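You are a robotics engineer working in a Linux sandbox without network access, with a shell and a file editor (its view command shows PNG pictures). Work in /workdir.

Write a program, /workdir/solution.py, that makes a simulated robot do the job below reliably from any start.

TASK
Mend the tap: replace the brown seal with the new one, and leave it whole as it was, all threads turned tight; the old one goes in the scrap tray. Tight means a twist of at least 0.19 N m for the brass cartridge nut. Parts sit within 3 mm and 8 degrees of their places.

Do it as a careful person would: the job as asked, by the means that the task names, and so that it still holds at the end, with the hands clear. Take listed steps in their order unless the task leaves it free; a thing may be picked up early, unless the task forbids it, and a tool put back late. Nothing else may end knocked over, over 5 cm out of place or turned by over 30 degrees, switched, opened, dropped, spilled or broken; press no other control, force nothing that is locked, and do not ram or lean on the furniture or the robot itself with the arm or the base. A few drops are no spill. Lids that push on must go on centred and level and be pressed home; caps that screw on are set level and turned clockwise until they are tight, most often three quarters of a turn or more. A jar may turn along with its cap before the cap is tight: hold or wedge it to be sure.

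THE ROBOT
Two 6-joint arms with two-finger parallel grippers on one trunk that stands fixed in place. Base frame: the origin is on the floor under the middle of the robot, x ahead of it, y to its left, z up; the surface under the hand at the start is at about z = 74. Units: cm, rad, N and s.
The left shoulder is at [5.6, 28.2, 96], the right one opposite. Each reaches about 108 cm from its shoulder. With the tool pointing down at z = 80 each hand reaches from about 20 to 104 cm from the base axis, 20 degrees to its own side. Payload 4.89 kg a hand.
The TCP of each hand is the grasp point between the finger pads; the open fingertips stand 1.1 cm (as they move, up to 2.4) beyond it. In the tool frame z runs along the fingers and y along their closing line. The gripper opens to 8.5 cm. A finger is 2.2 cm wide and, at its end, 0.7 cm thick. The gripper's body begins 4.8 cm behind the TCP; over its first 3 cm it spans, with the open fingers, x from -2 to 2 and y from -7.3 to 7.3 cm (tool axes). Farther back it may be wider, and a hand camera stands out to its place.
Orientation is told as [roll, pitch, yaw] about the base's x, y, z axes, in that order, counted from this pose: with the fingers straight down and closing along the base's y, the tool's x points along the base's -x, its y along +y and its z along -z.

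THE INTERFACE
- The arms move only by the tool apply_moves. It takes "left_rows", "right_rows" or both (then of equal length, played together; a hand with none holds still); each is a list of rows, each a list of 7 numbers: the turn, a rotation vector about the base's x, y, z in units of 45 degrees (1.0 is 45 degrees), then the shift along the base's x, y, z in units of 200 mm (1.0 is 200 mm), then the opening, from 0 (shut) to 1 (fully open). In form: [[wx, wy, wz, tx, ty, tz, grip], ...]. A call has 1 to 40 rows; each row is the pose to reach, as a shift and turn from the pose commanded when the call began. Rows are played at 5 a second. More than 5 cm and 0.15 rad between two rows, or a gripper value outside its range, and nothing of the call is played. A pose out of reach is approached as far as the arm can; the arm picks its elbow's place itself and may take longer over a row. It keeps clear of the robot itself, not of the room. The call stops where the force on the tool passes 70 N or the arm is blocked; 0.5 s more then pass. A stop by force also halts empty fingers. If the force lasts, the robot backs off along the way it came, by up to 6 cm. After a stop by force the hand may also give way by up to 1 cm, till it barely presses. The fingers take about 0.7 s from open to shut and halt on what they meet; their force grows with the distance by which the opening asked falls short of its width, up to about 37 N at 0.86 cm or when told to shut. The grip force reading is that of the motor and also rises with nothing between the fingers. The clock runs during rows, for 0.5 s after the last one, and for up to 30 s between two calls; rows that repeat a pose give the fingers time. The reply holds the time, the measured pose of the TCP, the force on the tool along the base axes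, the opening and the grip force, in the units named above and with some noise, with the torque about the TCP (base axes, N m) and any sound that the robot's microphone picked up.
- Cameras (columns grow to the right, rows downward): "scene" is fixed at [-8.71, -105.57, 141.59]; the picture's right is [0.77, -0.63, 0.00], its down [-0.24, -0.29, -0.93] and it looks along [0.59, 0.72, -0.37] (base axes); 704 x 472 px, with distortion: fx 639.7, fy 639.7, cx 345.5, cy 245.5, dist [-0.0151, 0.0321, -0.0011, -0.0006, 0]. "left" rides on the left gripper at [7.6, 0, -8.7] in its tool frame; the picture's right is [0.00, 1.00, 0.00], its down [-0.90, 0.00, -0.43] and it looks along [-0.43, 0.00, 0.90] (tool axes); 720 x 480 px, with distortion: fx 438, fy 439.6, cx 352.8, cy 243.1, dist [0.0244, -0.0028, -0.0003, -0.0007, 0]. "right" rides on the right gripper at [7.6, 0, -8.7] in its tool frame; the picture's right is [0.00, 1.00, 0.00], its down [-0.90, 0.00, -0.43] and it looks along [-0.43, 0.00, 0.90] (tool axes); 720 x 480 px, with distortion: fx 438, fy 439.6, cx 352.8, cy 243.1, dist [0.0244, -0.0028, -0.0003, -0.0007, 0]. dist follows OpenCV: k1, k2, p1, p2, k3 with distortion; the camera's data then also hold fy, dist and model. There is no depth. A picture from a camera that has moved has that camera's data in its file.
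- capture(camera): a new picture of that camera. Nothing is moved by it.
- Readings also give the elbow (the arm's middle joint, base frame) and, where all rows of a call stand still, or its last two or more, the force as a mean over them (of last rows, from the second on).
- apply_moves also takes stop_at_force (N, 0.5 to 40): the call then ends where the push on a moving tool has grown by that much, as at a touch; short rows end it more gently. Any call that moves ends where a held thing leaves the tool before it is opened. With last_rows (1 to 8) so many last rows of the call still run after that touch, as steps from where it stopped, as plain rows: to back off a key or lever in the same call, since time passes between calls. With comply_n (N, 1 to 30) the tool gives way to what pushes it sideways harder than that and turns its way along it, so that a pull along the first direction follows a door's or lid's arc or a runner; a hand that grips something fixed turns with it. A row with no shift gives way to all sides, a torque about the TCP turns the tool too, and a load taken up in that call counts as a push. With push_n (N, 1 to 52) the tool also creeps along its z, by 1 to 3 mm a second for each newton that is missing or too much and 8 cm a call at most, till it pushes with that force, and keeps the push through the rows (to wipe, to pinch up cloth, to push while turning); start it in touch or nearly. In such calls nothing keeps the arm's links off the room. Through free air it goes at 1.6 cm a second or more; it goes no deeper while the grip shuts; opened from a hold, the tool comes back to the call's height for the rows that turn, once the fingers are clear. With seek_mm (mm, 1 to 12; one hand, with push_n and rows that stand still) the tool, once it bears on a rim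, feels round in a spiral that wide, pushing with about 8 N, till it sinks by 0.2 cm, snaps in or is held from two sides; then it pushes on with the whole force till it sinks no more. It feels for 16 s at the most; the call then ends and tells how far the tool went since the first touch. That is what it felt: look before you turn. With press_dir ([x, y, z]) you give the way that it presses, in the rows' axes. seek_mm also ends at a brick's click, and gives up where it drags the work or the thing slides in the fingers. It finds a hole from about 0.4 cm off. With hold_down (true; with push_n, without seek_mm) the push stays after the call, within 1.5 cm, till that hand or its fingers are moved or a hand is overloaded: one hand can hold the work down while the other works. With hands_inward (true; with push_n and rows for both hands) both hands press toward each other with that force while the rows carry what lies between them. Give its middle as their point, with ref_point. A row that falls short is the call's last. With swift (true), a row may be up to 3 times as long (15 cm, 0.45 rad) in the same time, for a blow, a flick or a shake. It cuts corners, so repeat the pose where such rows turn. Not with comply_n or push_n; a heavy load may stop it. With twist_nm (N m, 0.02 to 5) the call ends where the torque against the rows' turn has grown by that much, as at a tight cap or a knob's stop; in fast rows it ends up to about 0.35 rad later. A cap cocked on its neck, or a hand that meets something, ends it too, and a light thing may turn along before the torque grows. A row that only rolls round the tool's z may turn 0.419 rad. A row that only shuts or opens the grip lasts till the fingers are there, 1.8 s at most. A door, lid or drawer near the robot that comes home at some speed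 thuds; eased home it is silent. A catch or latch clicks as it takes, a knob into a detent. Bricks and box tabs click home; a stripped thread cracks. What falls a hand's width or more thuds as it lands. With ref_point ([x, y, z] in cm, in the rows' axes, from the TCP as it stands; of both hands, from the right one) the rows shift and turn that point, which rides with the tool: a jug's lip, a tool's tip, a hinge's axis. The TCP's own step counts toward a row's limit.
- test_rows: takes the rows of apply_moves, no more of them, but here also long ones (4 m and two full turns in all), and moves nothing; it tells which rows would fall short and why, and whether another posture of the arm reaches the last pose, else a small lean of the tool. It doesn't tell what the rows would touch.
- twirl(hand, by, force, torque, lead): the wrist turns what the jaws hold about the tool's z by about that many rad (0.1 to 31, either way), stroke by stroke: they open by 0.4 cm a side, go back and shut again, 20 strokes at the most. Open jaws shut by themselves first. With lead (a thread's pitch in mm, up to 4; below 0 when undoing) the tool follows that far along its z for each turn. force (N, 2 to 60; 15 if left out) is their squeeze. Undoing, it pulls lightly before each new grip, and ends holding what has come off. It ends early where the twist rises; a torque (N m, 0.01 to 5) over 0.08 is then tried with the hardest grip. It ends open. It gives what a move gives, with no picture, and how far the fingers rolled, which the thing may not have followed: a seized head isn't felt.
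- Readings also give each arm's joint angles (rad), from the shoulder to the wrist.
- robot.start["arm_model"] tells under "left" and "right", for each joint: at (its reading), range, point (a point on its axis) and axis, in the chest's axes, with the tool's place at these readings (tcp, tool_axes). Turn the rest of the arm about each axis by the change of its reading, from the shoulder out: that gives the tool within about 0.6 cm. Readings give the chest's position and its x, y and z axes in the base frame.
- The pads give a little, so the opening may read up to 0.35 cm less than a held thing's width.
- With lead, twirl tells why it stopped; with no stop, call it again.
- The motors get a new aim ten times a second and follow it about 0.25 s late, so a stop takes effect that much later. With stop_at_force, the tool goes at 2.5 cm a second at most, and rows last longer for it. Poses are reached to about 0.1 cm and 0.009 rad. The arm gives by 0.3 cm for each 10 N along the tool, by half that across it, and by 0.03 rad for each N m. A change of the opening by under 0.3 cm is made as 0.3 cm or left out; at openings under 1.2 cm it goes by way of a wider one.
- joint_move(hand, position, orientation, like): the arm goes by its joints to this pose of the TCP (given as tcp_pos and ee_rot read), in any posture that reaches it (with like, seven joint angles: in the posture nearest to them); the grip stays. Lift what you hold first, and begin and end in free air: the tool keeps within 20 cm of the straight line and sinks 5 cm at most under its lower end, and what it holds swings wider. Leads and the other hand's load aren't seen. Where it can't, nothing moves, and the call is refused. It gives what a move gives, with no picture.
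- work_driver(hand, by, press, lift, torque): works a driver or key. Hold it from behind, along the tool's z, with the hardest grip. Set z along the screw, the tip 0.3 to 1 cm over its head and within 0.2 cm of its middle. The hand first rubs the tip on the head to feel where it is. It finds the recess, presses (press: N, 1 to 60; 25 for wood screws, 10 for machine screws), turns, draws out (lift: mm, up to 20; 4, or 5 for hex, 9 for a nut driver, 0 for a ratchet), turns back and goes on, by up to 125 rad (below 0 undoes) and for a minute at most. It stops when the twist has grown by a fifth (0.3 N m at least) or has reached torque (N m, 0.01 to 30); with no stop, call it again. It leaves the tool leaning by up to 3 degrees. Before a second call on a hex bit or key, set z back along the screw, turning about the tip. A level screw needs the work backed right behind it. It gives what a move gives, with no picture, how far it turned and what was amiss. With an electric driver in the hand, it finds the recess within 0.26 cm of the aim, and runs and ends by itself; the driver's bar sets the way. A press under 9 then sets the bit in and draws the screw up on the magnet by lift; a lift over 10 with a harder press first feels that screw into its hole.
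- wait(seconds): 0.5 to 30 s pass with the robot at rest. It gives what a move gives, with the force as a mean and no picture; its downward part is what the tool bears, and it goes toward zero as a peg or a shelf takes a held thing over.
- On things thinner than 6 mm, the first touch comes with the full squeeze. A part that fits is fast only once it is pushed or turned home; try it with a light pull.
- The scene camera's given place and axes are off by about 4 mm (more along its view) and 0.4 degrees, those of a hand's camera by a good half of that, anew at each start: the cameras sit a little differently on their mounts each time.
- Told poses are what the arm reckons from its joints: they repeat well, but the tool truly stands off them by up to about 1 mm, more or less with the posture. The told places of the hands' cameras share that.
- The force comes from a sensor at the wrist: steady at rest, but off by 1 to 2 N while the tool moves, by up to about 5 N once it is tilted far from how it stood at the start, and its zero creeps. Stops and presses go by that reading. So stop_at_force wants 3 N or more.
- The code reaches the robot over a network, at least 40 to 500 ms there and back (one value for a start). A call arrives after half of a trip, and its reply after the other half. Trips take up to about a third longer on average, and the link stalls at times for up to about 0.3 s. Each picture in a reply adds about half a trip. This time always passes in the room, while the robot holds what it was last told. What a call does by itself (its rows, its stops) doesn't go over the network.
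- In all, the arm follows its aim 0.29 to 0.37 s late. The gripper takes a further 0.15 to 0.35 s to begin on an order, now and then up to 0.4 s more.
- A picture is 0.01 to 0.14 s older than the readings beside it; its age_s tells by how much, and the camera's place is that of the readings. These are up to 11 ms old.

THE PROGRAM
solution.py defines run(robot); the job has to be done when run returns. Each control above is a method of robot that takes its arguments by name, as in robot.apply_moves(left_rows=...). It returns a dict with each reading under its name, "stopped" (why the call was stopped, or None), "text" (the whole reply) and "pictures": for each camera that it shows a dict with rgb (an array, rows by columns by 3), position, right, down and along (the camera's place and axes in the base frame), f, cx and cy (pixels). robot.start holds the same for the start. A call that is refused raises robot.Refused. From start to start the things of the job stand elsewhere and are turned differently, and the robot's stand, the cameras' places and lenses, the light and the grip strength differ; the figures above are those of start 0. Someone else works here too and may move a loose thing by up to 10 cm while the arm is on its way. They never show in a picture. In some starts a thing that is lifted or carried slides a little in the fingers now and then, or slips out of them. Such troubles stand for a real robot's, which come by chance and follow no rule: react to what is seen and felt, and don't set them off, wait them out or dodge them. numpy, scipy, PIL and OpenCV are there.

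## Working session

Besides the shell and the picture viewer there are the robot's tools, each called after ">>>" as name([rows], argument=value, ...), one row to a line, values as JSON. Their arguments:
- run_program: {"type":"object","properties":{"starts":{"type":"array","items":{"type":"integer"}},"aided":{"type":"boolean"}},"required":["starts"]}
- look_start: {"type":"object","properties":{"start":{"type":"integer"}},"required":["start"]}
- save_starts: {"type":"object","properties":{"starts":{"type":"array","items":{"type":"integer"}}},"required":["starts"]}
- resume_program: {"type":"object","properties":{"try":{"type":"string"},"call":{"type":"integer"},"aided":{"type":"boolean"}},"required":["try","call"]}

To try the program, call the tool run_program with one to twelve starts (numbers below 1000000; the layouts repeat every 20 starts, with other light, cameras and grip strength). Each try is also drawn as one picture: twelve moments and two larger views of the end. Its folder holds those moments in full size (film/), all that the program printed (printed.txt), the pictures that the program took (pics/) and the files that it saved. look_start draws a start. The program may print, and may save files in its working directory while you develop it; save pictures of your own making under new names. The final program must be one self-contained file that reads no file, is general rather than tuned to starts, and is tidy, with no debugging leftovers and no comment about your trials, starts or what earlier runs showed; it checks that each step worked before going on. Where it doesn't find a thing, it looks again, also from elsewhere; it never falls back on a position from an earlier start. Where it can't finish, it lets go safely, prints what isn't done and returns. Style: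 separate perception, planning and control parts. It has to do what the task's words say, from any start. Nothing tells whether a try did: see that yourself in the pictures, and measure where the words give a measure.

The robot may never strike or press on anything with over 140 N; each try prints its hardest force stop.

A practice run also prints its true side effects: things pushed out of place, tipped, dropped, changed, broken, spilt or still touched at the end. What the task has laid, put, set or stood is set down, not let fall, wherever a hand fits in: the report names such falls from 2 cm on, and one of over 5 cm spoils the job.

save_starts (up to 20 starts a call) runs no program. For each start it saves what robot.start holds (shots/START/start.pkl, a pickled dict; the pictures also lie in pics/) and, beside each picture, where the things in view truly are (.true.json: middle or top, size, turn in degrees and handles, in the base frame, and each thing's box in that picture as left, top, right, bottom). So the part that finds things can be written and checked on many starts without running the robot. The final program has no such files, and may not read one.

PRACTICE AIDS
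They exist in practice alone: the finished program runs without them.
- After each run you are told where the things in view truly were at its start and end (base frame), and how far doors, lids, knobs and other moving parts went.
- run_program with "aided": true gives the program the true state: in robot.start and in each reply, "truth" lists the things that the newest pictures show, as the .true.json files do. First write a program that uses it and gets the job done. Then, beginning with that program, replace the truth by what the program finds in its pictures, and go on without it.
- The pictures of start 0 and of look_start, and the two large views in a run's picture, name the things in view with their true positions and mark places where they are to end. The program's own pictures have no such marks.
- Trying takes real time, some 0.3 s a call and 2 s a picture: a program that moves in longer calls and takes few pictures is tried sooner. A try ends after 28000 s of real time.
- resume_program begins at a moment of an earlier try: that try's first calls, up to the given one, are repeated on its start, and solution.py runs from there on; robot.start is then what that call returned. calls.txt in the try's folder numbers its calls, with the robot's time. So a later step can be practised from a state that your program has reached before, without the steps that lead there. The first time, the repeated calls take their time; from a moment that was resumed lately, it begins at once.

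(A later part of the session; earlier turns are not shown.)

```bash
cd /workdir; head -c 29000 src/d_ctl.py
```

```text
# ======================================================================================
# Control
# ======================================================================================

class Setback(Exception):
    """A step went wrong in a way that another try can put right."""


class Failure(Exception):
    """The job can't be finished."""


def row_shares(rows, settle):
    """For each row of a call, the share of the way that it has come; the last `settle` rows stand still."""
    count = int(np.clip(np.ceil(rows), 1, 40 - settle))
    return np.minimum(np.arange(1, count + settle + 1) / count, 1)[:, None]


class Arm:
    """One arm with its gripper and camera.

    Each move lands a little off the pose commanded, and the next is counted from the commanded pose.
    So that pose is kept track of (`aim`, `aim_axes`) beside the measured one (`tcp`, `axes`).
    """

    def __init__(self, robot, side):
        self.robot, self.side = robot, side
        start = robot.start
        self.shoulder = np.array(start["chest position"][:2]) + start["arm_model"][side]["point"][0][:2]
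        self.waiting = np.array([40.0, np.sign(self.shoulder[1]) * 55, HIGH + 3])
        self.outward = np.sign(self.shoulder[1]) * np.pi / 2    # the heading to the arm's own side
        self.angles = np.array(start[side + "_ee_rot"][::-1], float)
        self.opening = OPEN
        self.load = None            # the grip in which it holds something
        self.bias = np.zeros(2)     # the camera's error in a close look, along the tool's x and y
        self._read(start)
        self.aim, self.aim_axes = self.tcp, self.axes

    def _read(self, reply):
        side = self.side
        self.tcp, self.force, self.torque = (np.array(reply[f"{side}_{name}"]) for name in ("tcp_pos", "force", "torque"))
        self.axes = tool_axes(*reply[side + "_ee_rot"][::-1])
        self.width, self.squeeze = reply[side + "_grip_width"], reply[side + "_grip_force"]
        self.stopped = reply.get("stopped") or ""
        self.heard = " ".join(line for line in reply.get("text", "").splitlines() if "heard" in line)

    def _play(self, turns, shifts, **options):
        rows = [[*turn / (np.pi / 4), *shift / 20, self.opening / OPEN] for turn, shift in zip(turns, shifts)]
        self._read(self.robot.apply_moves(**{self.side + "_rows": np.array(rows).tolist()}, **options))
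        aim, aim_axes = self.aim + shifts[-1], Rotation.from_rotvec(turns[-1]).as_matrix() @ self.aim_axes
        fell_short = self.stopped or distance(self.tcp, aim) > 2.5 or np.abs(self.axes - aim_axes).max() > 0.1
        self.aim, self.aim_axes = (self.tcp, self.axes) if fell_short else (aim, aim_axes)
        if self.load and not self.holds(self.load):
            self.load = None
            raise Setback("it slipped out of the fingers")

    def holds(self, grip):
        if grip.close_to:
            return self.squeeze > 1.2 and self.width > grip.close_to - 0.05
        return abs(self.width - grip.width) < 0.25

    def shift(self, by, step=3.0, settle=1, **options):
        shares = row_shares(np.linalg.norm(by) / step, settle)
        self._play(shares * np.zeros(3), shares * np.array(by, float), **options)

    def rise(self, by, **options):
        self.shift([0, 0, by], **options)

    def _glide(self, tcp, angles, step):
        turn = angles - self.angles
        slack = Rotation.from_matrix(self.aim_axes @ tool_axes(*self.angles).T).as_rotvec()
        rows = max(distance(tcp, self.aim) / step, (np.abs(turn).sum() + np.linalg.norm(slack)) / 0.125)
        shares = row_shares(rows, 1)
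        path = self.angles + shares * turn
        rotations = Rotation.from_rotvec((1 - shares) * slack).as_matrix() @ [tool_axes(*point) for point in path]
        try:
            self._play(Rotation.from_matrix(rotations @ self.aim_axes.T).as_rotvec(), shares * (tcp - self.aim))
        finally:
            self.angles = path[np.abs(rotations - self.aim_axes).sum((1, 2)).argmin()]

    def move(self, tcp, angles=None, step=3.0, within=0.3):
        """Goes straight to a pose through free air."""
        tcp, angles = np.array(tcp, float), np.array(self.angles if angles is None else angles, float)
        while np.abs(angles - self.angles).sum() > 2.8:
            share = 2.4 / np.abs(angles - self.angles).sum()
            self.move(self.aim + share * (tcp - self.aim), self.angles + share * (angles - self.angles), step, 3.0)
        for _ in range(3):
            self._glide(tcp, angles, step)
            if self.stopped and "left the tool" not in self.stopped:
                raise Setback(f"the {self.side} arm was stopped on its way")
            if distance(self.tcp, tcp) < within and np.abs(self.angles - angles).max() < 0.02:
                self.aim = self.aim + 0.2 * (self.tcp - self.aim)
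                return
            self.aim = self.tcp
        raise Setback(f"the {self.side} arm can't get there")

    def lift_clear(self, step=3.0):
        self.move([*self.aim[:2], SAFE], step=step)

    def travel(self, tcp, angles, opening=None, within=0.3):
        """Goes up, over and down to a pose."""
        tcp, angles = np.array(tcp, float), np.array(angles, float)
        ahead = bearing(self.shoulder, tcp)
        angles[0] = ahead + np.clip(wrap(angles[0] - ahead), -WRIST_RANGE, WRIST_RANGE)
        if distance(tcp[:2], self.aim[:2]) > 1.5 or np.abs(angles - self.angles).max() > 0.2:
            if self.aim[2] < SAFE - 0.5:
                self.lift_clear()
            self.opening = opening or self.opening
            if tcp[2] < SAFE - 0.5:
                self.move([*tcp[:2], SAFE], angles)
        self.opening = opening or self.opening
        self.move(tcp, angles, 3.0 if tcp[2] > SAFE - 0.5 else 2.0, within)

    def touch_down(self, z, force=5.0, step=0.4):
        """Goes down to z, or till it touches; tells whether it touched."""
        self.rise(z - self.aim[2], step=step, stop_at_force=force)
        return bool(self.stopped)

    def roll(self, angle, step=0.41, **options):
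        """Turns the upright hand about its own axis; gives the yaw it went through."""
        shares = row_shares(abs(angle) / step, 1)
        before = self.angles[0]
        try:
            self._play(-shares * angle * self.aim_axes[:, 2], shares * np.zeros(3), **options)
        finally:
            middle = before + angle / 2
            self.angles[0] = middle + wrap(np.arctan2(-self.aim_axes[1, 0], -self.aim_axes[0, 0]) - middle)
        return self.angles[0] - before

    def set_fingers(self, opening):
        self.load, self.opening = None, opening
        self.shift([0, 0, 0], settle=2)

    def try_to_take(self, grip):
        """Shuts the fingers; opens them again unless they meet what the grip expects."""
        for _ in range(2 if grip.close_to else 1):
            self.set_fingers(grip.close_to)
        if self.holds(grip):
            self.load = grip
        else:
            self.set_fingers(min(grip.width + 2.0, OPEN))
        return self.load is not None

    def take(self, grip):
        if not self.try_to_take(grip):
            raise Setback("the fingers did not find it")

    def look(self, hidden=()):
        picture = self.robot.capture(camera=self.side)["pictures"][self.side]
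        fingers = [self.tcp + finger @ self.axes.T for finger in finger_points(self.width)]
        return View({**picture, "position": picture["position"] - self.axes[:, :2] @ self.bias}, [*hidden, *fingers])

    def back_out(self):
        self.move(self.aim - 14 * self.aim_axes[:, 2], step=1.5)
        self.retreat()

    def retreat(self):
        if distance(self.tcp, self.waiting) > 3:
            self.move([*self.aim[:2], max(self.aim[2], HIGH - 5)])
            self.travel(self.waiting, (0, 0, 0), OPEN, within=3)


TRIES = 6
LIKELY, SURE = 0.38, 0.5        # the least scores of a match, to follow it up and to rely on it
SLIDE = 1.2                     # how far a part may have slid in the fingers and still count as seated
STROKE = (-1.95, 2.65)          # the yaws between which the hand turns the nut
THREAD, LEAD = 8 * np.pi, 0.15 / (2 * np.pi)
TIGHT = 0.38                    # N m, twice what is asked
PECKS = [0.22 * ring * toward(angle + ring) for ring in (1, 2) for angle in np.arange(5) * 2 * np.pi / 5]


class Mender:
    """The steps of the job."""

    def __init__(self, robot):
        self.right, self.left = Arm(robot, "right"), Arm(robot, "left")
        self.bench = None

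    def other(self, arm):
        return self.left if arm is self.right else self.right

    def use(self, arm):
        self.other(arm).retreat()
        return arm

    def arm_for(self, xy):
        return self.use(self.right if distance(xy, self.right.shoulder) < REACH else self.left)

    def persist(self, name, step):
        """Runs a step, again after each setback."""
        for _ in range(TRIES):
            try:
                return step()
            except Setback as setback:
                print(f"Trying again to {name}: {setback}.")
                self.free_hands()
        raise Failure("too many setbacks")

    # ---------------------------------------------------------------- looking

    def find_tap(self):
        """Finds the tap's axis and its lever's heading. Two opposite looks cancel the camera's error."""
        arm = self.use(self.right)
        for spot in np.array([(55, -3), (50, -30), (45, 20), (35, -10), (70, -10)]):
            arm.travel([*spot, HIGH], (0, 0, 0), OPEN)
            overview = arm.look()
            plate = detect(overview, PLATE, PLATE_TOP, spot + (8, 0), 35)
            if plate.score < 0.25:
                continue
            arm.travel([*plate.xy, HIGH - 5], (0, 0, 0))
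            lever = detect(arm.look(), LEVER.pattern, LEVER.seat, plate.xy, 6)
            if lever.score > 0.3:
                break
        else:
            raise Failure("the tap is nowhere to be seen")
        looks = []
        for yaw in (-np.pi / 2, np.pi / 2):
            arm.travel([*lever.xy, TAP_TOP + LOOK_GAP], (yaw, 0, 0))
            looks.append(detect(arm.look(), LEVER.pattern, LEVER.seat, lever.xy, 2))
        if min(look.score for look in looks) < 0.3 or distance(looks[0].xy, looks[1].xy) > 1.8:
            raise Setback("the looks at the lever disagree")
        self.bench = bench = Bench((looks[0].xy + looks[1].xy) / 2)
        arm.bias = arm.axes[:2, :2].T @ (looks[1].xy - bench.tap)
        bench.headings[LEVER] = looks[0].heading + wrap(looks[1].heading - looks[0].heading) / 2
        for box in BOXES:
            sighting = detect(overview, box.pattern, TABLE, bench.tap, 42)
            if sighting.score > 0.35:
                bench.places[box] = sighting

    def see_on_tap(self, part, level):
        """Looks at the lever or the spout on the tap, from straight over its arm; None if it is not there."""
        arm, tap = self.use(self.right), self.bench.tap
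        heading = self.bench.headings.get(part, self.bench.headings[LEVER])
        for _ in range(5):
            arm.travel([*tap, TAP_TOP + LOOK_GAP], (heading + np.pi, 0, 0), OPEN)
            view = arm.look()
            if part is LEVER:
                seen = detect(view, part.pattern, level, tap, 2)
            else:
                seen = sighting_at(view, [SPOUT_ARM], best_heading(view, [SPOUT_ARM], tap, level))
            if seen.score > SURE and abs(wrap(seen.heading - heading)) < 0.1:
                return seen
            heading = seen.heading if seen.score > 0.3 else heading - 1.25
        return None

    def note_spout(self):
        spout = self.see_on_tap(SPOUT, SPOUT.seat)
        if spout is None:
            raise Setback("the spout can't be made out")
        self.bench.headings[SPOUT] = spout.heading
        self.bench.places[SPOUT] = spout

    def look_closely(self, thing, place):
        """Follows a thing till a close look agrees with the one before it."""
        bench = self.bench
        for _ in range(5):
            arm = self.arm_for(place.xy)
            arm.travel(*plan_look(bench, arm.shoulder, thing, place), OPEN)
            level = TABLE if thing in BOXES else bench.level(place.xy)
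            latest = detect(arm.look(bench.solids(thing)), thing.pattern, level, place.xy, 11)
            if latest.score < SURE:
                return None
            agrees = distance(latest.xy, place.xy) < 0.7 and (not thing.arm or abs(wrap(latest.heading - place.heading)) < 0.2)
            place = bench.places[thing] = latest
            if agrees:
                return place
        return None

    def make_out(self, part, place):
        """Tells from three sides in which form a part lies."""
        arm, views = self.arm_for(place.xy), Survey()
        for pose in plan_survey(arm.shoulder, place.xy):
            arm.travel(*pose, OPEN)
            views.append(arm.look(self.bench.solids(part)))
        return recognise(views, part, np.linspace(TABLE, PLATE_TOP, 3), place.xy, 4)

    def find(self, thing):
        """Where a thing lies on the bench, or None."""
        bench = self.bench
        if thing in bench.places and (place := self.look_closely(thing, bench.places[thing])):
            return place
        for spot, middle in plan_search(bench, thing):
            arm = self.arm_for(spot)
            arm.travel([*spot, HIGH - 4], (0, 0, 0), OPEN)
            view = arm.look(bench.solids(thing))
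            guess = recognise(view, thing, [TABLE + (0 if thing in BOXES else 0.5)], middle, SCAN)
            if guess.score < LIKELY:
                continue
            if thing in FALLEN:
                place = self.make_out(thing, guess)
                if place.score > LIKELY and (place.fallen or place.level != TABLE):
                    return place
            if place := self.look_closely(thing, guess):
                return place
        bench.places.pop(thing, None)
        return None

    # ---------------------------------------------------------------- handling

    def reach_for(self, arm, hold, place):
        """Brings the open fingers round a thing."""
        tcp, angles = hold.hand_pose(place.xy, place.level, place.heading)
        arm.travel(tcp + [0, 0, 4.5], angles, hold.opening)
        arm.touch_down(tcp[2], 6.0, 0.5)

    def lay_down(self, arm, hold, place):
        tcp, angles = hold.hand_pose(place.xy, place.level, place.heading)
        arm.travel(tcp + [0, 0, 5.0], angles)
        arm.touch_down(tcp[2] - 1.0, 4.0, 0.3)
        arm.set_fingers(hold.opening)
        arm.rise(6.0)

    def park(self, arm, part, hold):
        self.bench.places.pop(part, None)
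        slot = free_slot(self.bench, arm.shoulder, part, hold)
        self.lay_down(arm, hold, slot)
        self.bench.places[part] = slot

    def pick_anyhow(self, thing, place):
        arm = self.arm_for(place.xy)
        self.bench.places.pop(thing, None)
        hold = any_hold(self.bench, arm.shoulder, place.fallen or thing, place)
        self.reach_for(arm, hold, place)
        arm.take(hold.grip)
        return arm, hold

    def hand_over(self, giver, part, form, hold):
        """Passes a fallen part to the other hand, which takes it from its upper side."""
        taker = self.other(giver)
        giving, (tcp, angles), taken = plan_handover(part, form, hold, np.sign(giver.shoulder[1]))
        giver.travel(giving[0], (giving[1][0], 0, 0))
        try:
            giver.move(*giving)
            taker.travel(tcp - 12 * tool_axes(*angles)[:, 2], angles, taken.opening)
            taker.move(tcp, step=1.5)
            taker.take(taken.grip)
        except Setback:
            taker.back_out()
            if giver.load:
                self.lay_down(giver, hold, free_slot(self.bench, giver.shoulder, part, hold))
            raise
        giver.set_fingers(hold.opening)
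        giver.back_out()
        return taker, taken

    def tidy(self, part, place):
        """Moves a part from where it has come to lie to a free slot, turning it over if it has fallen."""
        arm, hold = self.pick_anyhow(part, place)
        if place.fallen:
            arm, hold = self.hand_over(arm, part, place.fallen, hold)
        self.park(arm, part, hold)
        if place.fallen and self.make_out(part, self.bench.places[part]).fallen:
            del self.bench.places[part]
            raise Setback("it still lies the wrong way up")

    def lower(self, arm, seat, patience=25):
        """Lowers a held part over the column till the TCP is at `seat`, feeling its way past rims."""
        unloaded, centre, pecks = arm.force, arm.aim[:2], iter(PECKS)
        for _ in range(patience):
            arm.touch_down(seat - 0.7, 4.0)
            if arm.tcp[2] < seat + 0.3:
                return True
            arm.rise(-0.2, settle=2)
            push = arm.force - unloaded
            if push[2] > 2.5 and arm.tcp[2] < seat + SLIDE:
                return True
            if np.linalg.norm(push[:2]) > 1.5:
                arm.shift([*push[:2] * 0.025, 0.1])
            elif push[2] > 2.5:
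                offset = next(pecks, None)
                if offset is None:
                    break
                arm.rise(0.6)
                arm.shift([*centre + offset - arm.aim[:2], 0])
        return False

    # ---------------------------------------------------------------- the nut

    def grip_nut(self, yaw, lift):
        arm = self.right
        arm.set_fingers(NUT.grips[0].width + 1.3)
        arm.roll(yaw - arm.angles[0])
        arm.move([*self.bench.tap, NUT.seat + NUT.grips[0].height + lift], (yaw, 0, 0))
        arm.take(NUT.grips[0])

    def feel_axis(self):
        """The fingers centre the hand on the fixed nut, along their closing line."""
        for yaw, axis in ((0.0, 1), (-np.pi / 2, 0)):
            self.grip_nut(yaw, 0.0)
            self.bench.tap[axis] = self.right.tcp[axis]

    def unscrew(self):
        """Undoes the nut till it comes away with a light pull; ends holding it."""
        arm, turned = self.right, 0.0
        for stroke in range(10):
            self.grip_nut(STROKE[0], min(turned, THREAD) * LEAD)
            if stroke == 0:
                arm.roll(0.3, step=0.04)
            arm.rise(0.12)
            arm.roll(STROKE[1] - arm.angles[0])
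            turned += STROKE[1] - STROKE[0]
            if turned > THREAD + 0.8:
                arm.rise(1.0, step=0.2, stop_at_force=6)
                if not arm.stopped:
                    return
        raise Failure("the nut does not come off")

    def snug_up(self, lift):
        """Takes a fresh grip and turns slowly till the twist is TIGHT; gives the angle the nut went freely."""
        arm, play, firm = self.right, 0.0, 0
        self.grip_nut(STROKE[1] - 1, lift)
        unloaded = arm.torque[2]
        while play < 1.0 and firm < 5:
            turned = -arm.roll(-0.05, step=0.025)
            twist = arm.torque[2] - unloaded
            if twist > TIGHT:
                break
            if twist > 0.7 * TIGHT:     # a weak grip slips before TIGHT
                firm += 1
            else:
                play += max(turned, 0.02)
        return play

    def screw_down(self):
        """Turns the nut till a fresh grip finds it tight; tells whether it went all the way down its thread."""
        arm, turned = self.right, 0.0
        for _ in range(12):
            self.grip_nut(STROKE[1], max(THREAD - turned, 0) * LEAD)
            arm.rise(-0.15)
            turned -= arm.roll(STROKE[0] - STROKE[1], twist_nm=0.15)
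            if not arm.stopped:
                continue
            for _ in range(4):
                play = self.snug_up(max(THREAD - turned, 0) * LEAD)
                turned += play
                if play < 0.08:
                    return turned > THREAD - 2.0
                if play > 0.9:
                    break
        raise Failure("the nut does not get tight")

    # ---------------------------------------------------------------- stripping and building

    def grip_on_tap(self, part):
        """Takes hold of a part on the tap, whether it is on its seat or hangs above it."""
        bench, arm, hold = self.bench, self.use(self.right), Hold(part.grips[0])
        for level in bench.levels_on_tap(part):
            place = self.see_on_tap(part, level) if part.arm else bench.seat_of(part)
            if place:
                self.reach_for(arm, hold, replace(place, xy=bench.tap, level=level))
                if arm.try_to_take(hold.grip):
                    bench.handled.add(part)
                    bench.places.pop(part, None)
                    return hold
        raise Setback("it is not on the tap")

    def lift_off(self, part):
        """Takes a part off the tap and lays it on the bench."""
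        arm, untouched = self.right, part not in self.bench.handled
        hold = self.grip_on_tap(part)
        if part is NUT:
            if untouched:
                self.feel_axis()
            self.unscrew()
        else:
            arm.rise(2.0, step=0.3)
        arm.lift_clear(1.5)
        self.park(arm, part, hold)

    def take_off(self, part):
        """Gets a part into a slot on the bench: from the tap, or from wherever a slip has left it."""
        place = self.find(part) if part in self.bench.handled else None
        if place:
            self.tidy(part, place)
        else:
            self.lift_off(part)

    def pick_for_fitting(self, part):
        """Takes a part off the bench so that its place in the hand is known."""
        bench = self.bench
        for _ in range(TRIES):
            place = self.find(part)
            if place is None:
                self.lift_off(part)
            elif (hold := fitting_hold(bench, self.right.shoulder, part, place)) is None:
                self.tidy(part, place)
            else:
                break
        else:
            raise Failure(f"there is no way to take the {part.name}")
        arm, centre = self.use(self.right), place.xy
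        if part.arm:
            self.reach_for(arm, hold, place)
        else:
            self.reach_for(arm, hold, replace(place, heading=1.5 * np.pi))
            arm.take(hold.grip)
            centre = arm.tcp[:2]
            arm.set_fingers(hold.opening)
            arm.roll(-arm.angles[0])
        arm.take(hold.grip)
        bench.places.pop(part)
        return Hold(replace(hold.grip, reach=(arm.tcp[:2] - centre) @ arm.axes[:2, 0], height=arm.tcp[2] - TABLE))

    def press_lever_home(self):
        """Presses on the lever's hub till it snaps on or sinks; tells whether it did."""
        arm, home = self.right, False
        arm.set_fingers(0.0)
        arm.move([*self.bench.tap, SAFE])
        unloaded = arm.force[2]
        arm.touch_down(TAP_TOP + 1.5, 4.0, 0.25)
        touched = arm.tcp[2]
        while not home and arm.force[2] - unloaded < 32 and arm.tcp[2] > TAP_TOP + 1.0:
            arm.rise(-0.2, settle=2)
            home = "snap" in arm.heard or (arm.force[2] - unloaded > 25 and arm.tcp[2] < touched - 0.1)
        arm.lift_clear()
        return home

    def put_on(self, part):
        """Fits a part from the bench to its seat on the tap."""
        bench = self.bench
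        hold, arm, seat = self.pick_for_fitting(part), self.right, bench.seat_of(part)
        tcp, angles = hold.hand_pose(seat.xy, seat.level, seat.heading)
        arm.travel([*tcp[:2], SAFE], angles)
        rests_at = tcp[2] + {NUT: THREAD * LEAD + 0.15, LEVER: 0.15}.get(part, 0.0)
        if not self.lower(arm, rests_at):
            arm.lift_clear(1.5)
            self.park(arm, part, hold)
            raise Setback("it does not go on")
        if part is NUT and not self.screw_down():
            self.lift_off(part)
            raise Setback("it got tight too early")
        arm.set_fingers(hold.opening)
        arm.lift_clear()
        if (part is LEVER and not self.press_lever_home()) or (part.arm and not self.sits_right(part)):
            self.lift_off(part)
            raise Setback("it does not sit as it did")
        if part is SPOUT:
            bench.places[part] = seat

    def sits_right(self, part):
        seat = self.bench.seat_of(part)
        seen = self.see_on_tap(part, seat.level)
        return seen is not None and distance(seen.xy, seat.xy) < 0.3 and abs(wrap(seen.heading - seat.heading)) < 0.08

    # ---------------------------------------------------------------- the seals

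    def grip_seal_on_tap(self, arm, seal):
        """Takes a seal that is round the column, leaning past it; gives the seal's level, or None."""
        for level in self.bench.levels_on_tap(seal):
            tcp, angles = leaning_pose(self.bench.tap, level, arm.outward, ON_COLUMN)
            arm.travel([*tcp[:2], SAFE], angles, 7.5)
            arm.touch_down(tcp[2], 5.0, 0.5)
            arm.set_fingers(seal.grips[0].close_to)
            if abs(arm.width - seal.grips[0].width) < 0.3:
                self.bench.handled.add(seal)
                return level
            arm.set_fingers(7.5)
            arm.lift_clear(1.5)
        return None

    def carry_seal_off(self, arm, seal, place, yaw):
        """Draws the seal in the fingers up the column and lays it down."""
        arm.rise(SAFE - 7.5 - arm.tcp[2], step=0.5, stop_at_force=8)
        arm.lift_clear()
        arm.take(seal.grips[0])
        tcp, angles = leaning_pose(place.xy, place.level + 4.5, yaw, AT_THE_TIPS, 0.7)
        arm.travel(tcp, angles)
        arm.load = None
        arm.touch_down(tcp[2] - 5.3, 3.5, 0.3)
        arm.set_fingers(6.3)
        arm.rise(8.0)
        self.bench.places[seal] = place

    def find_box(self, box):
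        """The middle of the tray's floor, or of the rest's rails."""
        place = self.find(box)
        if place is None:
            raise Failure(f"the {box.name} is nowhere to be seen")
        return replace(place, level=BOXES[box][2])

    def scrap_old_seal(self):
        """Gets the old seal into the tray: from the column, or from wherever a slip has left it."""
        bench = self.bench
        for _ in range(TRIES):
            tray = self.find_box(SCRAP_TRAY)
            place = self.find(OLD_SEAL) if OLD_SEAL in bench.handled else None
            if place is None:
                arm = self.use(self.left)
                if self.grip_seal_on_tap(arm, OLD_SEAL) is None:
                    raise Setback("it is neither on the bench nor on the column")
                self.carry_seal_off(arm, OLD_SEAL, replace(tray, xy=tray.xy - (0, 1)), arm.outward)
            elif bench.lies_in(SCRAP_TRAY, place.xy, OLD_SEAL.radius):
                return
            else:
                self.move_seal(OLD_SEAL, place, tray)
        raise Failure("the old seal does not get into the tray")

    def move_seal(self, seal, place, goal):
        """Takes a seal off the bench to a goal, or to a slot from where the other arm can go on."""
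        arm, hold = self.pick_anyhow(seal, place)
        if distance(goal.xy, arm.shoulder) > REACH + 5:
            self.park(arm, seal, hold)
        else:
            self.lay_down(arm, hold, replace(goal, heading=goal.heading - hold.turn))
            self.bench.places[seal] = goal

    def pick_new_seal(self):
        """Takes the new seal from its rest with a leaning hand; False if it is on its seat already."""
        bench = self.bench
        for _ in range(TRIES):
            rest = self.find_box(SEAL_REST)
            yaw = max(wrap(rest.heading + np.array([0, np.pi])), key=lambda way: toward(way) @ (rest.xy - bench.tap))
            bench.places.setdefault(NEW_SEAL, rest)
            place = self.find(NEW_SEAL)
            if place is None:
                arm = self.use(self.right)
                level = self.grip_seal_on_tap(arm, NEW_SEAL)
                if level is None:
                    raise Setback("it is neither on the bench nor on the column")
                if level == NEW_SEAL.seat:
                    return False
                self.carry_seal_off(arm, NEW_SEAL, rest, yaw)
            elif distance(place.xy, rest.xy) > 1.5:
                self.move_seal(NEW_SEAL, place, replace(rest, heading=yaw))
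            else:
                break
        else:
            raise Failure("the new seal does not get on its rest")
        arm = self.use(self.right)
        tcp, angles = leaning_pose(place.xy, rest.level, yaw, AT_THE_TIPS)
        arm.travel(tcp + [0, 0, 4.5], angles, 7.0)
        arm.touch_down(tcp[2], 4.0)
        arm.take(NEW_SEAL.grips[0])
        bench.handled.add(NEW_SEAL)
        bench.places.pop(NEW_SEAL)
        arm.rise(1.5, step=0.3)
        return True

    def centre_by_touch(self, arm):
        """Centres the held seal, by touching the cartridge with its inside from four sides."""
        for way in np.eye(3)[[0, 1]]:
            middle, touches = arm.aim, []
            for sign in (1, -1):
                arm.shift(sign * 1.1 * way, step=0.07, stop_at_force=3.5)
                touches.append(arm.tcp @ way)
                arm.move(middle)
           
```

```bash
cd /workdir; tail -c +28700 src/d_ctl.py; cat dev/mk.sh dev/mid2.py dev/x7.py /tmp/b.py; cat dev/g.sh dev/m.py; ls runs | tail -20
```

```text
ide from four sides."""
        for way in np.eye(3)[[0, 1]]:
            middle, touches = arm.aim, []
            for sign in (1, -1):
                arm.shift(sign * 1.1 * way, step=0.07, stop_at_force=3.5)
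                touches.append(arm.tcp @ way)
                arm.move(middle)
            arm.move(middle + (np.mean(touches) - middle @ way) * way)

    def fit_new_seal(self):
        arm, tap = self.right, self.bench.tap
        if self.pick_new_seal():
            tcp, angles = leaning_pose(tap, TAP_TOP + 0.3, arm.outward, AT_THE_TIPS)
            arm.travel([*tcp[:2], SAFE], angles)
            arm.move(tcp)
            arm.rise(-2.6, step=1.3, settle=4)      # briskly over the cartridge, which springs the seal round again
            arm.move(leaning_pose(tap, THREAD_TOP + 0.7, arm.outward, AT_THE_TIPS)[0], step=0.5)
            self.centre_by_touch(arm)
            seat = leaning_pose(tap, NEW_SEAL.seat, arm.outward, AT_THE_TIPS)[0][2] - 0.1
            if not self.lower(arm, seat, 8) or abs(arm.width - NEW_SEAL.grips[0].width) > 0.3:
                self.carry_seal_off(arm, NEW_SEAL, replace(self.bench.places[SEAL_REST], level=RAIL_TOP), arm.outward)
                raise Setback("it did not go down the column")
        arm.set_fingers(6.5)
        arm.lift_clear()

    # ---------------------------------------------------------------- the whole job

    def steps(self):
        yield "find the tap", self.find_tap
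        for part in STACK:
            yield f"take off the {part.name}", partial(self.take_off, part)
            if part is LEVER:
                yield "note how the spout stands", self.note_spout
        yield "put the old seal in the scrap tray", self.scrap_old_seal
        yield "fit the new seal", self.fit_new_seal
        for part in reversed(STACK):
            yield f"put back the {part.name}", partial(self.put_on, part)

    def free_hands(self):
        """Sets down, right where it is, whatever a hand still holds."""
        for arm in (self.right, self.left):
            if arm.load:
                arm.load = None
                arm.touch_down(TABLE + 2.0, 4.0)
                arm.set_fingers(min(arm.width + 2.0, OPEN))

    def stand_clear(self):
        self.free_hands()
        for arm in (self.right, self.left):
            try:
                arm.retreat()
            except Setback as setback:
                print(f"the {arm.side} hand stays where it is: {setback}")


def run(robot):
    mender = Mender(robot)
    steps = list(mender.steps())
    for index, (name, step) in enumerate(steps):
        try:
            mender.persist(name, step)
        except (Failure, robot.Refused) as failure:
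            print(f"Stopped: {failure}. Not done: {'; '.join(name for name, _ in steps[index:])}.")
            break
    else:
        print("The tap is mended and the old seal lies in the scrap tray.")
    mender.stand_clear()
#!/bin/bash
# mk.sh [extra dev files]: dev build with logging; mk.sh final: clean build
cd /workdir; cat src/[a-z]_*.py > solution.py
[ "$1" = final ] || cat dev/wrap.py "$@" >> solution.py
python -m pyflakes solution.py 2>/dev/null; python -c "import ast;ast.parse(open('solution.py').read())"; wc -l solution.py
import sys,os
# mid2.py run body.py : harness with the last STATE of a run
L=open(f'/workdir/runs/{sys.argv[1]}/log.txt').read().splitlines()
open('/tmp/_r_log','w')
import re
s=open('/workdir/dev/mid.py').read().replace("i=next(i for i,l in enumerate(L) if l.startswith('STEP') and re.search(sys.argv[2],l))","i=len(L)").replace('sys.argv[3]','sys.argv[2]')
exec(s)
def run(robot):
    m=_mender(robot); b=m.bench
    for a in (m.left,m.right): a.angles=np.array(robot.start[a.side+'_ee_rot'][::-1])
    for part,xy,h in _LYING: b.places[_T[part]]=Sighting(np.array(xy),TABLE,h,1.0)
    for part,xy,h in _LYING:
        b.places.pop(_T[part]); m.persist('take off the '+part,partial(m.take_off,_T[part]))
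        t=_true(part); print(part,t and (t[0]['centre'],t[0]['tilt']))
_LYING=[('lever',(36.3,-4.8),3.14),('dome',(41.2,18.4),0),('nut',(44,7),0),('spout',(53.3,11.1),2.27)]
def run(robot):
    m=_mender(robot); b=m.bench
    for a in (m.left,m.right): a.angles=np.array(robot.start[a.side+'_ee_rot'][::-1])
    for part,xy,h in _LYING: b.places[_T[part]]=Sighting(np.array(xy),TABLE,h,1.0)
    for part,xy,h in _LYING:
        b.places.pop(_T[part]); m.persist('take off the '+part,partial(m.take_off,_T[part]))
        t=_true(part); print(part,t and (t[0]['centre'],t[0]['tilt']))
#!/bin/bash
# compact log view: drops looks/travel of searches, merges SEE lines
python - "$@" <<'P'
import sys,re
L=open(f'/workdir/runs/{sys.argv[1]}/log.txt').read().splitlines(); pat=sys.argv[2] if len(sys.argv)>2 else '.'
see=[]
def flush():
    if see:
        best={}
        for n,xy,lv,sc in see:
            if n not in best or sc>best[n][2]: best[n]=(xy,lv,sc)
        b=max(best,key=lambda n:best[n][2])
        print('   SEE',b,best[b][0],best[b][1],' '.join(f'{n}={v[2]:.2f}' for n,v in best.items())); see.clear()
for l in L:
    m=re.match(r'\s+SEE (.*?) (\[.*?\]) L(\S+) h\S+ score (\S+)',l)
    if m: see.append((m[1],m[2],m[3],float(m[4]))); continue
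    if re.match(r'\d+ (LOOK|[LR] (find|make_out|arm_for|look_closely))',l) or l.startswith('STATE'):
        if 'LOOK' in l: flush()
        continue
    flush()
    if re.match(r'\d+ [LR]',l) and not re.search(pat,l): continue
    print(re.sub(r'force on.*| tz\S+','',l)[:175])
flush()
P
import sys,glob,os,pickle,re
from PIL import Image, ImageDraw
# usage: m.py run_dir_prefix cols scale regex|a:b
ds=sorted(glob.glob(f'/workdir/runs/{sys.argv[1]}*'))
cols=int(sys.argv[2]); sc=float(sys.argv[3]); sel=sys.argv[4] if len(sys.argv)>4 else '.'
items=[]
for d in ds:
    fs=[f for f in sorted(glob.glob(d+'/pics/*.png'),key=lambda f:int(os.path.basename(f).split('_')[0])) if not os.path.basename(f).startswith('000')]
    L=pickle.load(open(d+'/log.pkl','rb')) if os.path.exists(d+'/log.pkl') else [dict(tag='')]*len(fs)
    fs=fs[-len(L):]
    it=[(f,os.path.basename(d)+' '+os.path.basename(f)[:-4]+' '+l['tag']) for f,l in zip(fs,L)]
    if re.fullmatch(r'-?\d*:-?\d*',sel):
        a,b=sel.split(':'); it=it[int(a or 0):int(b) if b else None]
    else: it=[i for i in it if re.search(sel,i[1])]
    items+=it
w,h=int(720*sc),int(480*sc)
W=Image.new('RGB',(w*cols,h*((len(items)+cols-1)//cols)))
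for i,(f,t) in enumerate(items):
    im=Image.open(f).convert('RGB')
    if 'scene' not in f: im=im.rotate(180)
    im=im.resize((w,h),Image.LANCZOS); ImageDraw.Draw(im).text((4,h-14),t,fill=(255,255,0))
    W.paste(im,((i%cols)*w,(i//cols)*h))
W.save('/workdir/pics/a.png'); print(len(items),W.size)
041_start11
041_start12
041_start7
041_start9
042_start12
043_start12
044_start12
045_start12
046_start12
047_start12
048_start12
049_start1029
049_start13
049_start221
049_start625
050_start1029
050_start1635
050_start221
051_start13
052_start13
```

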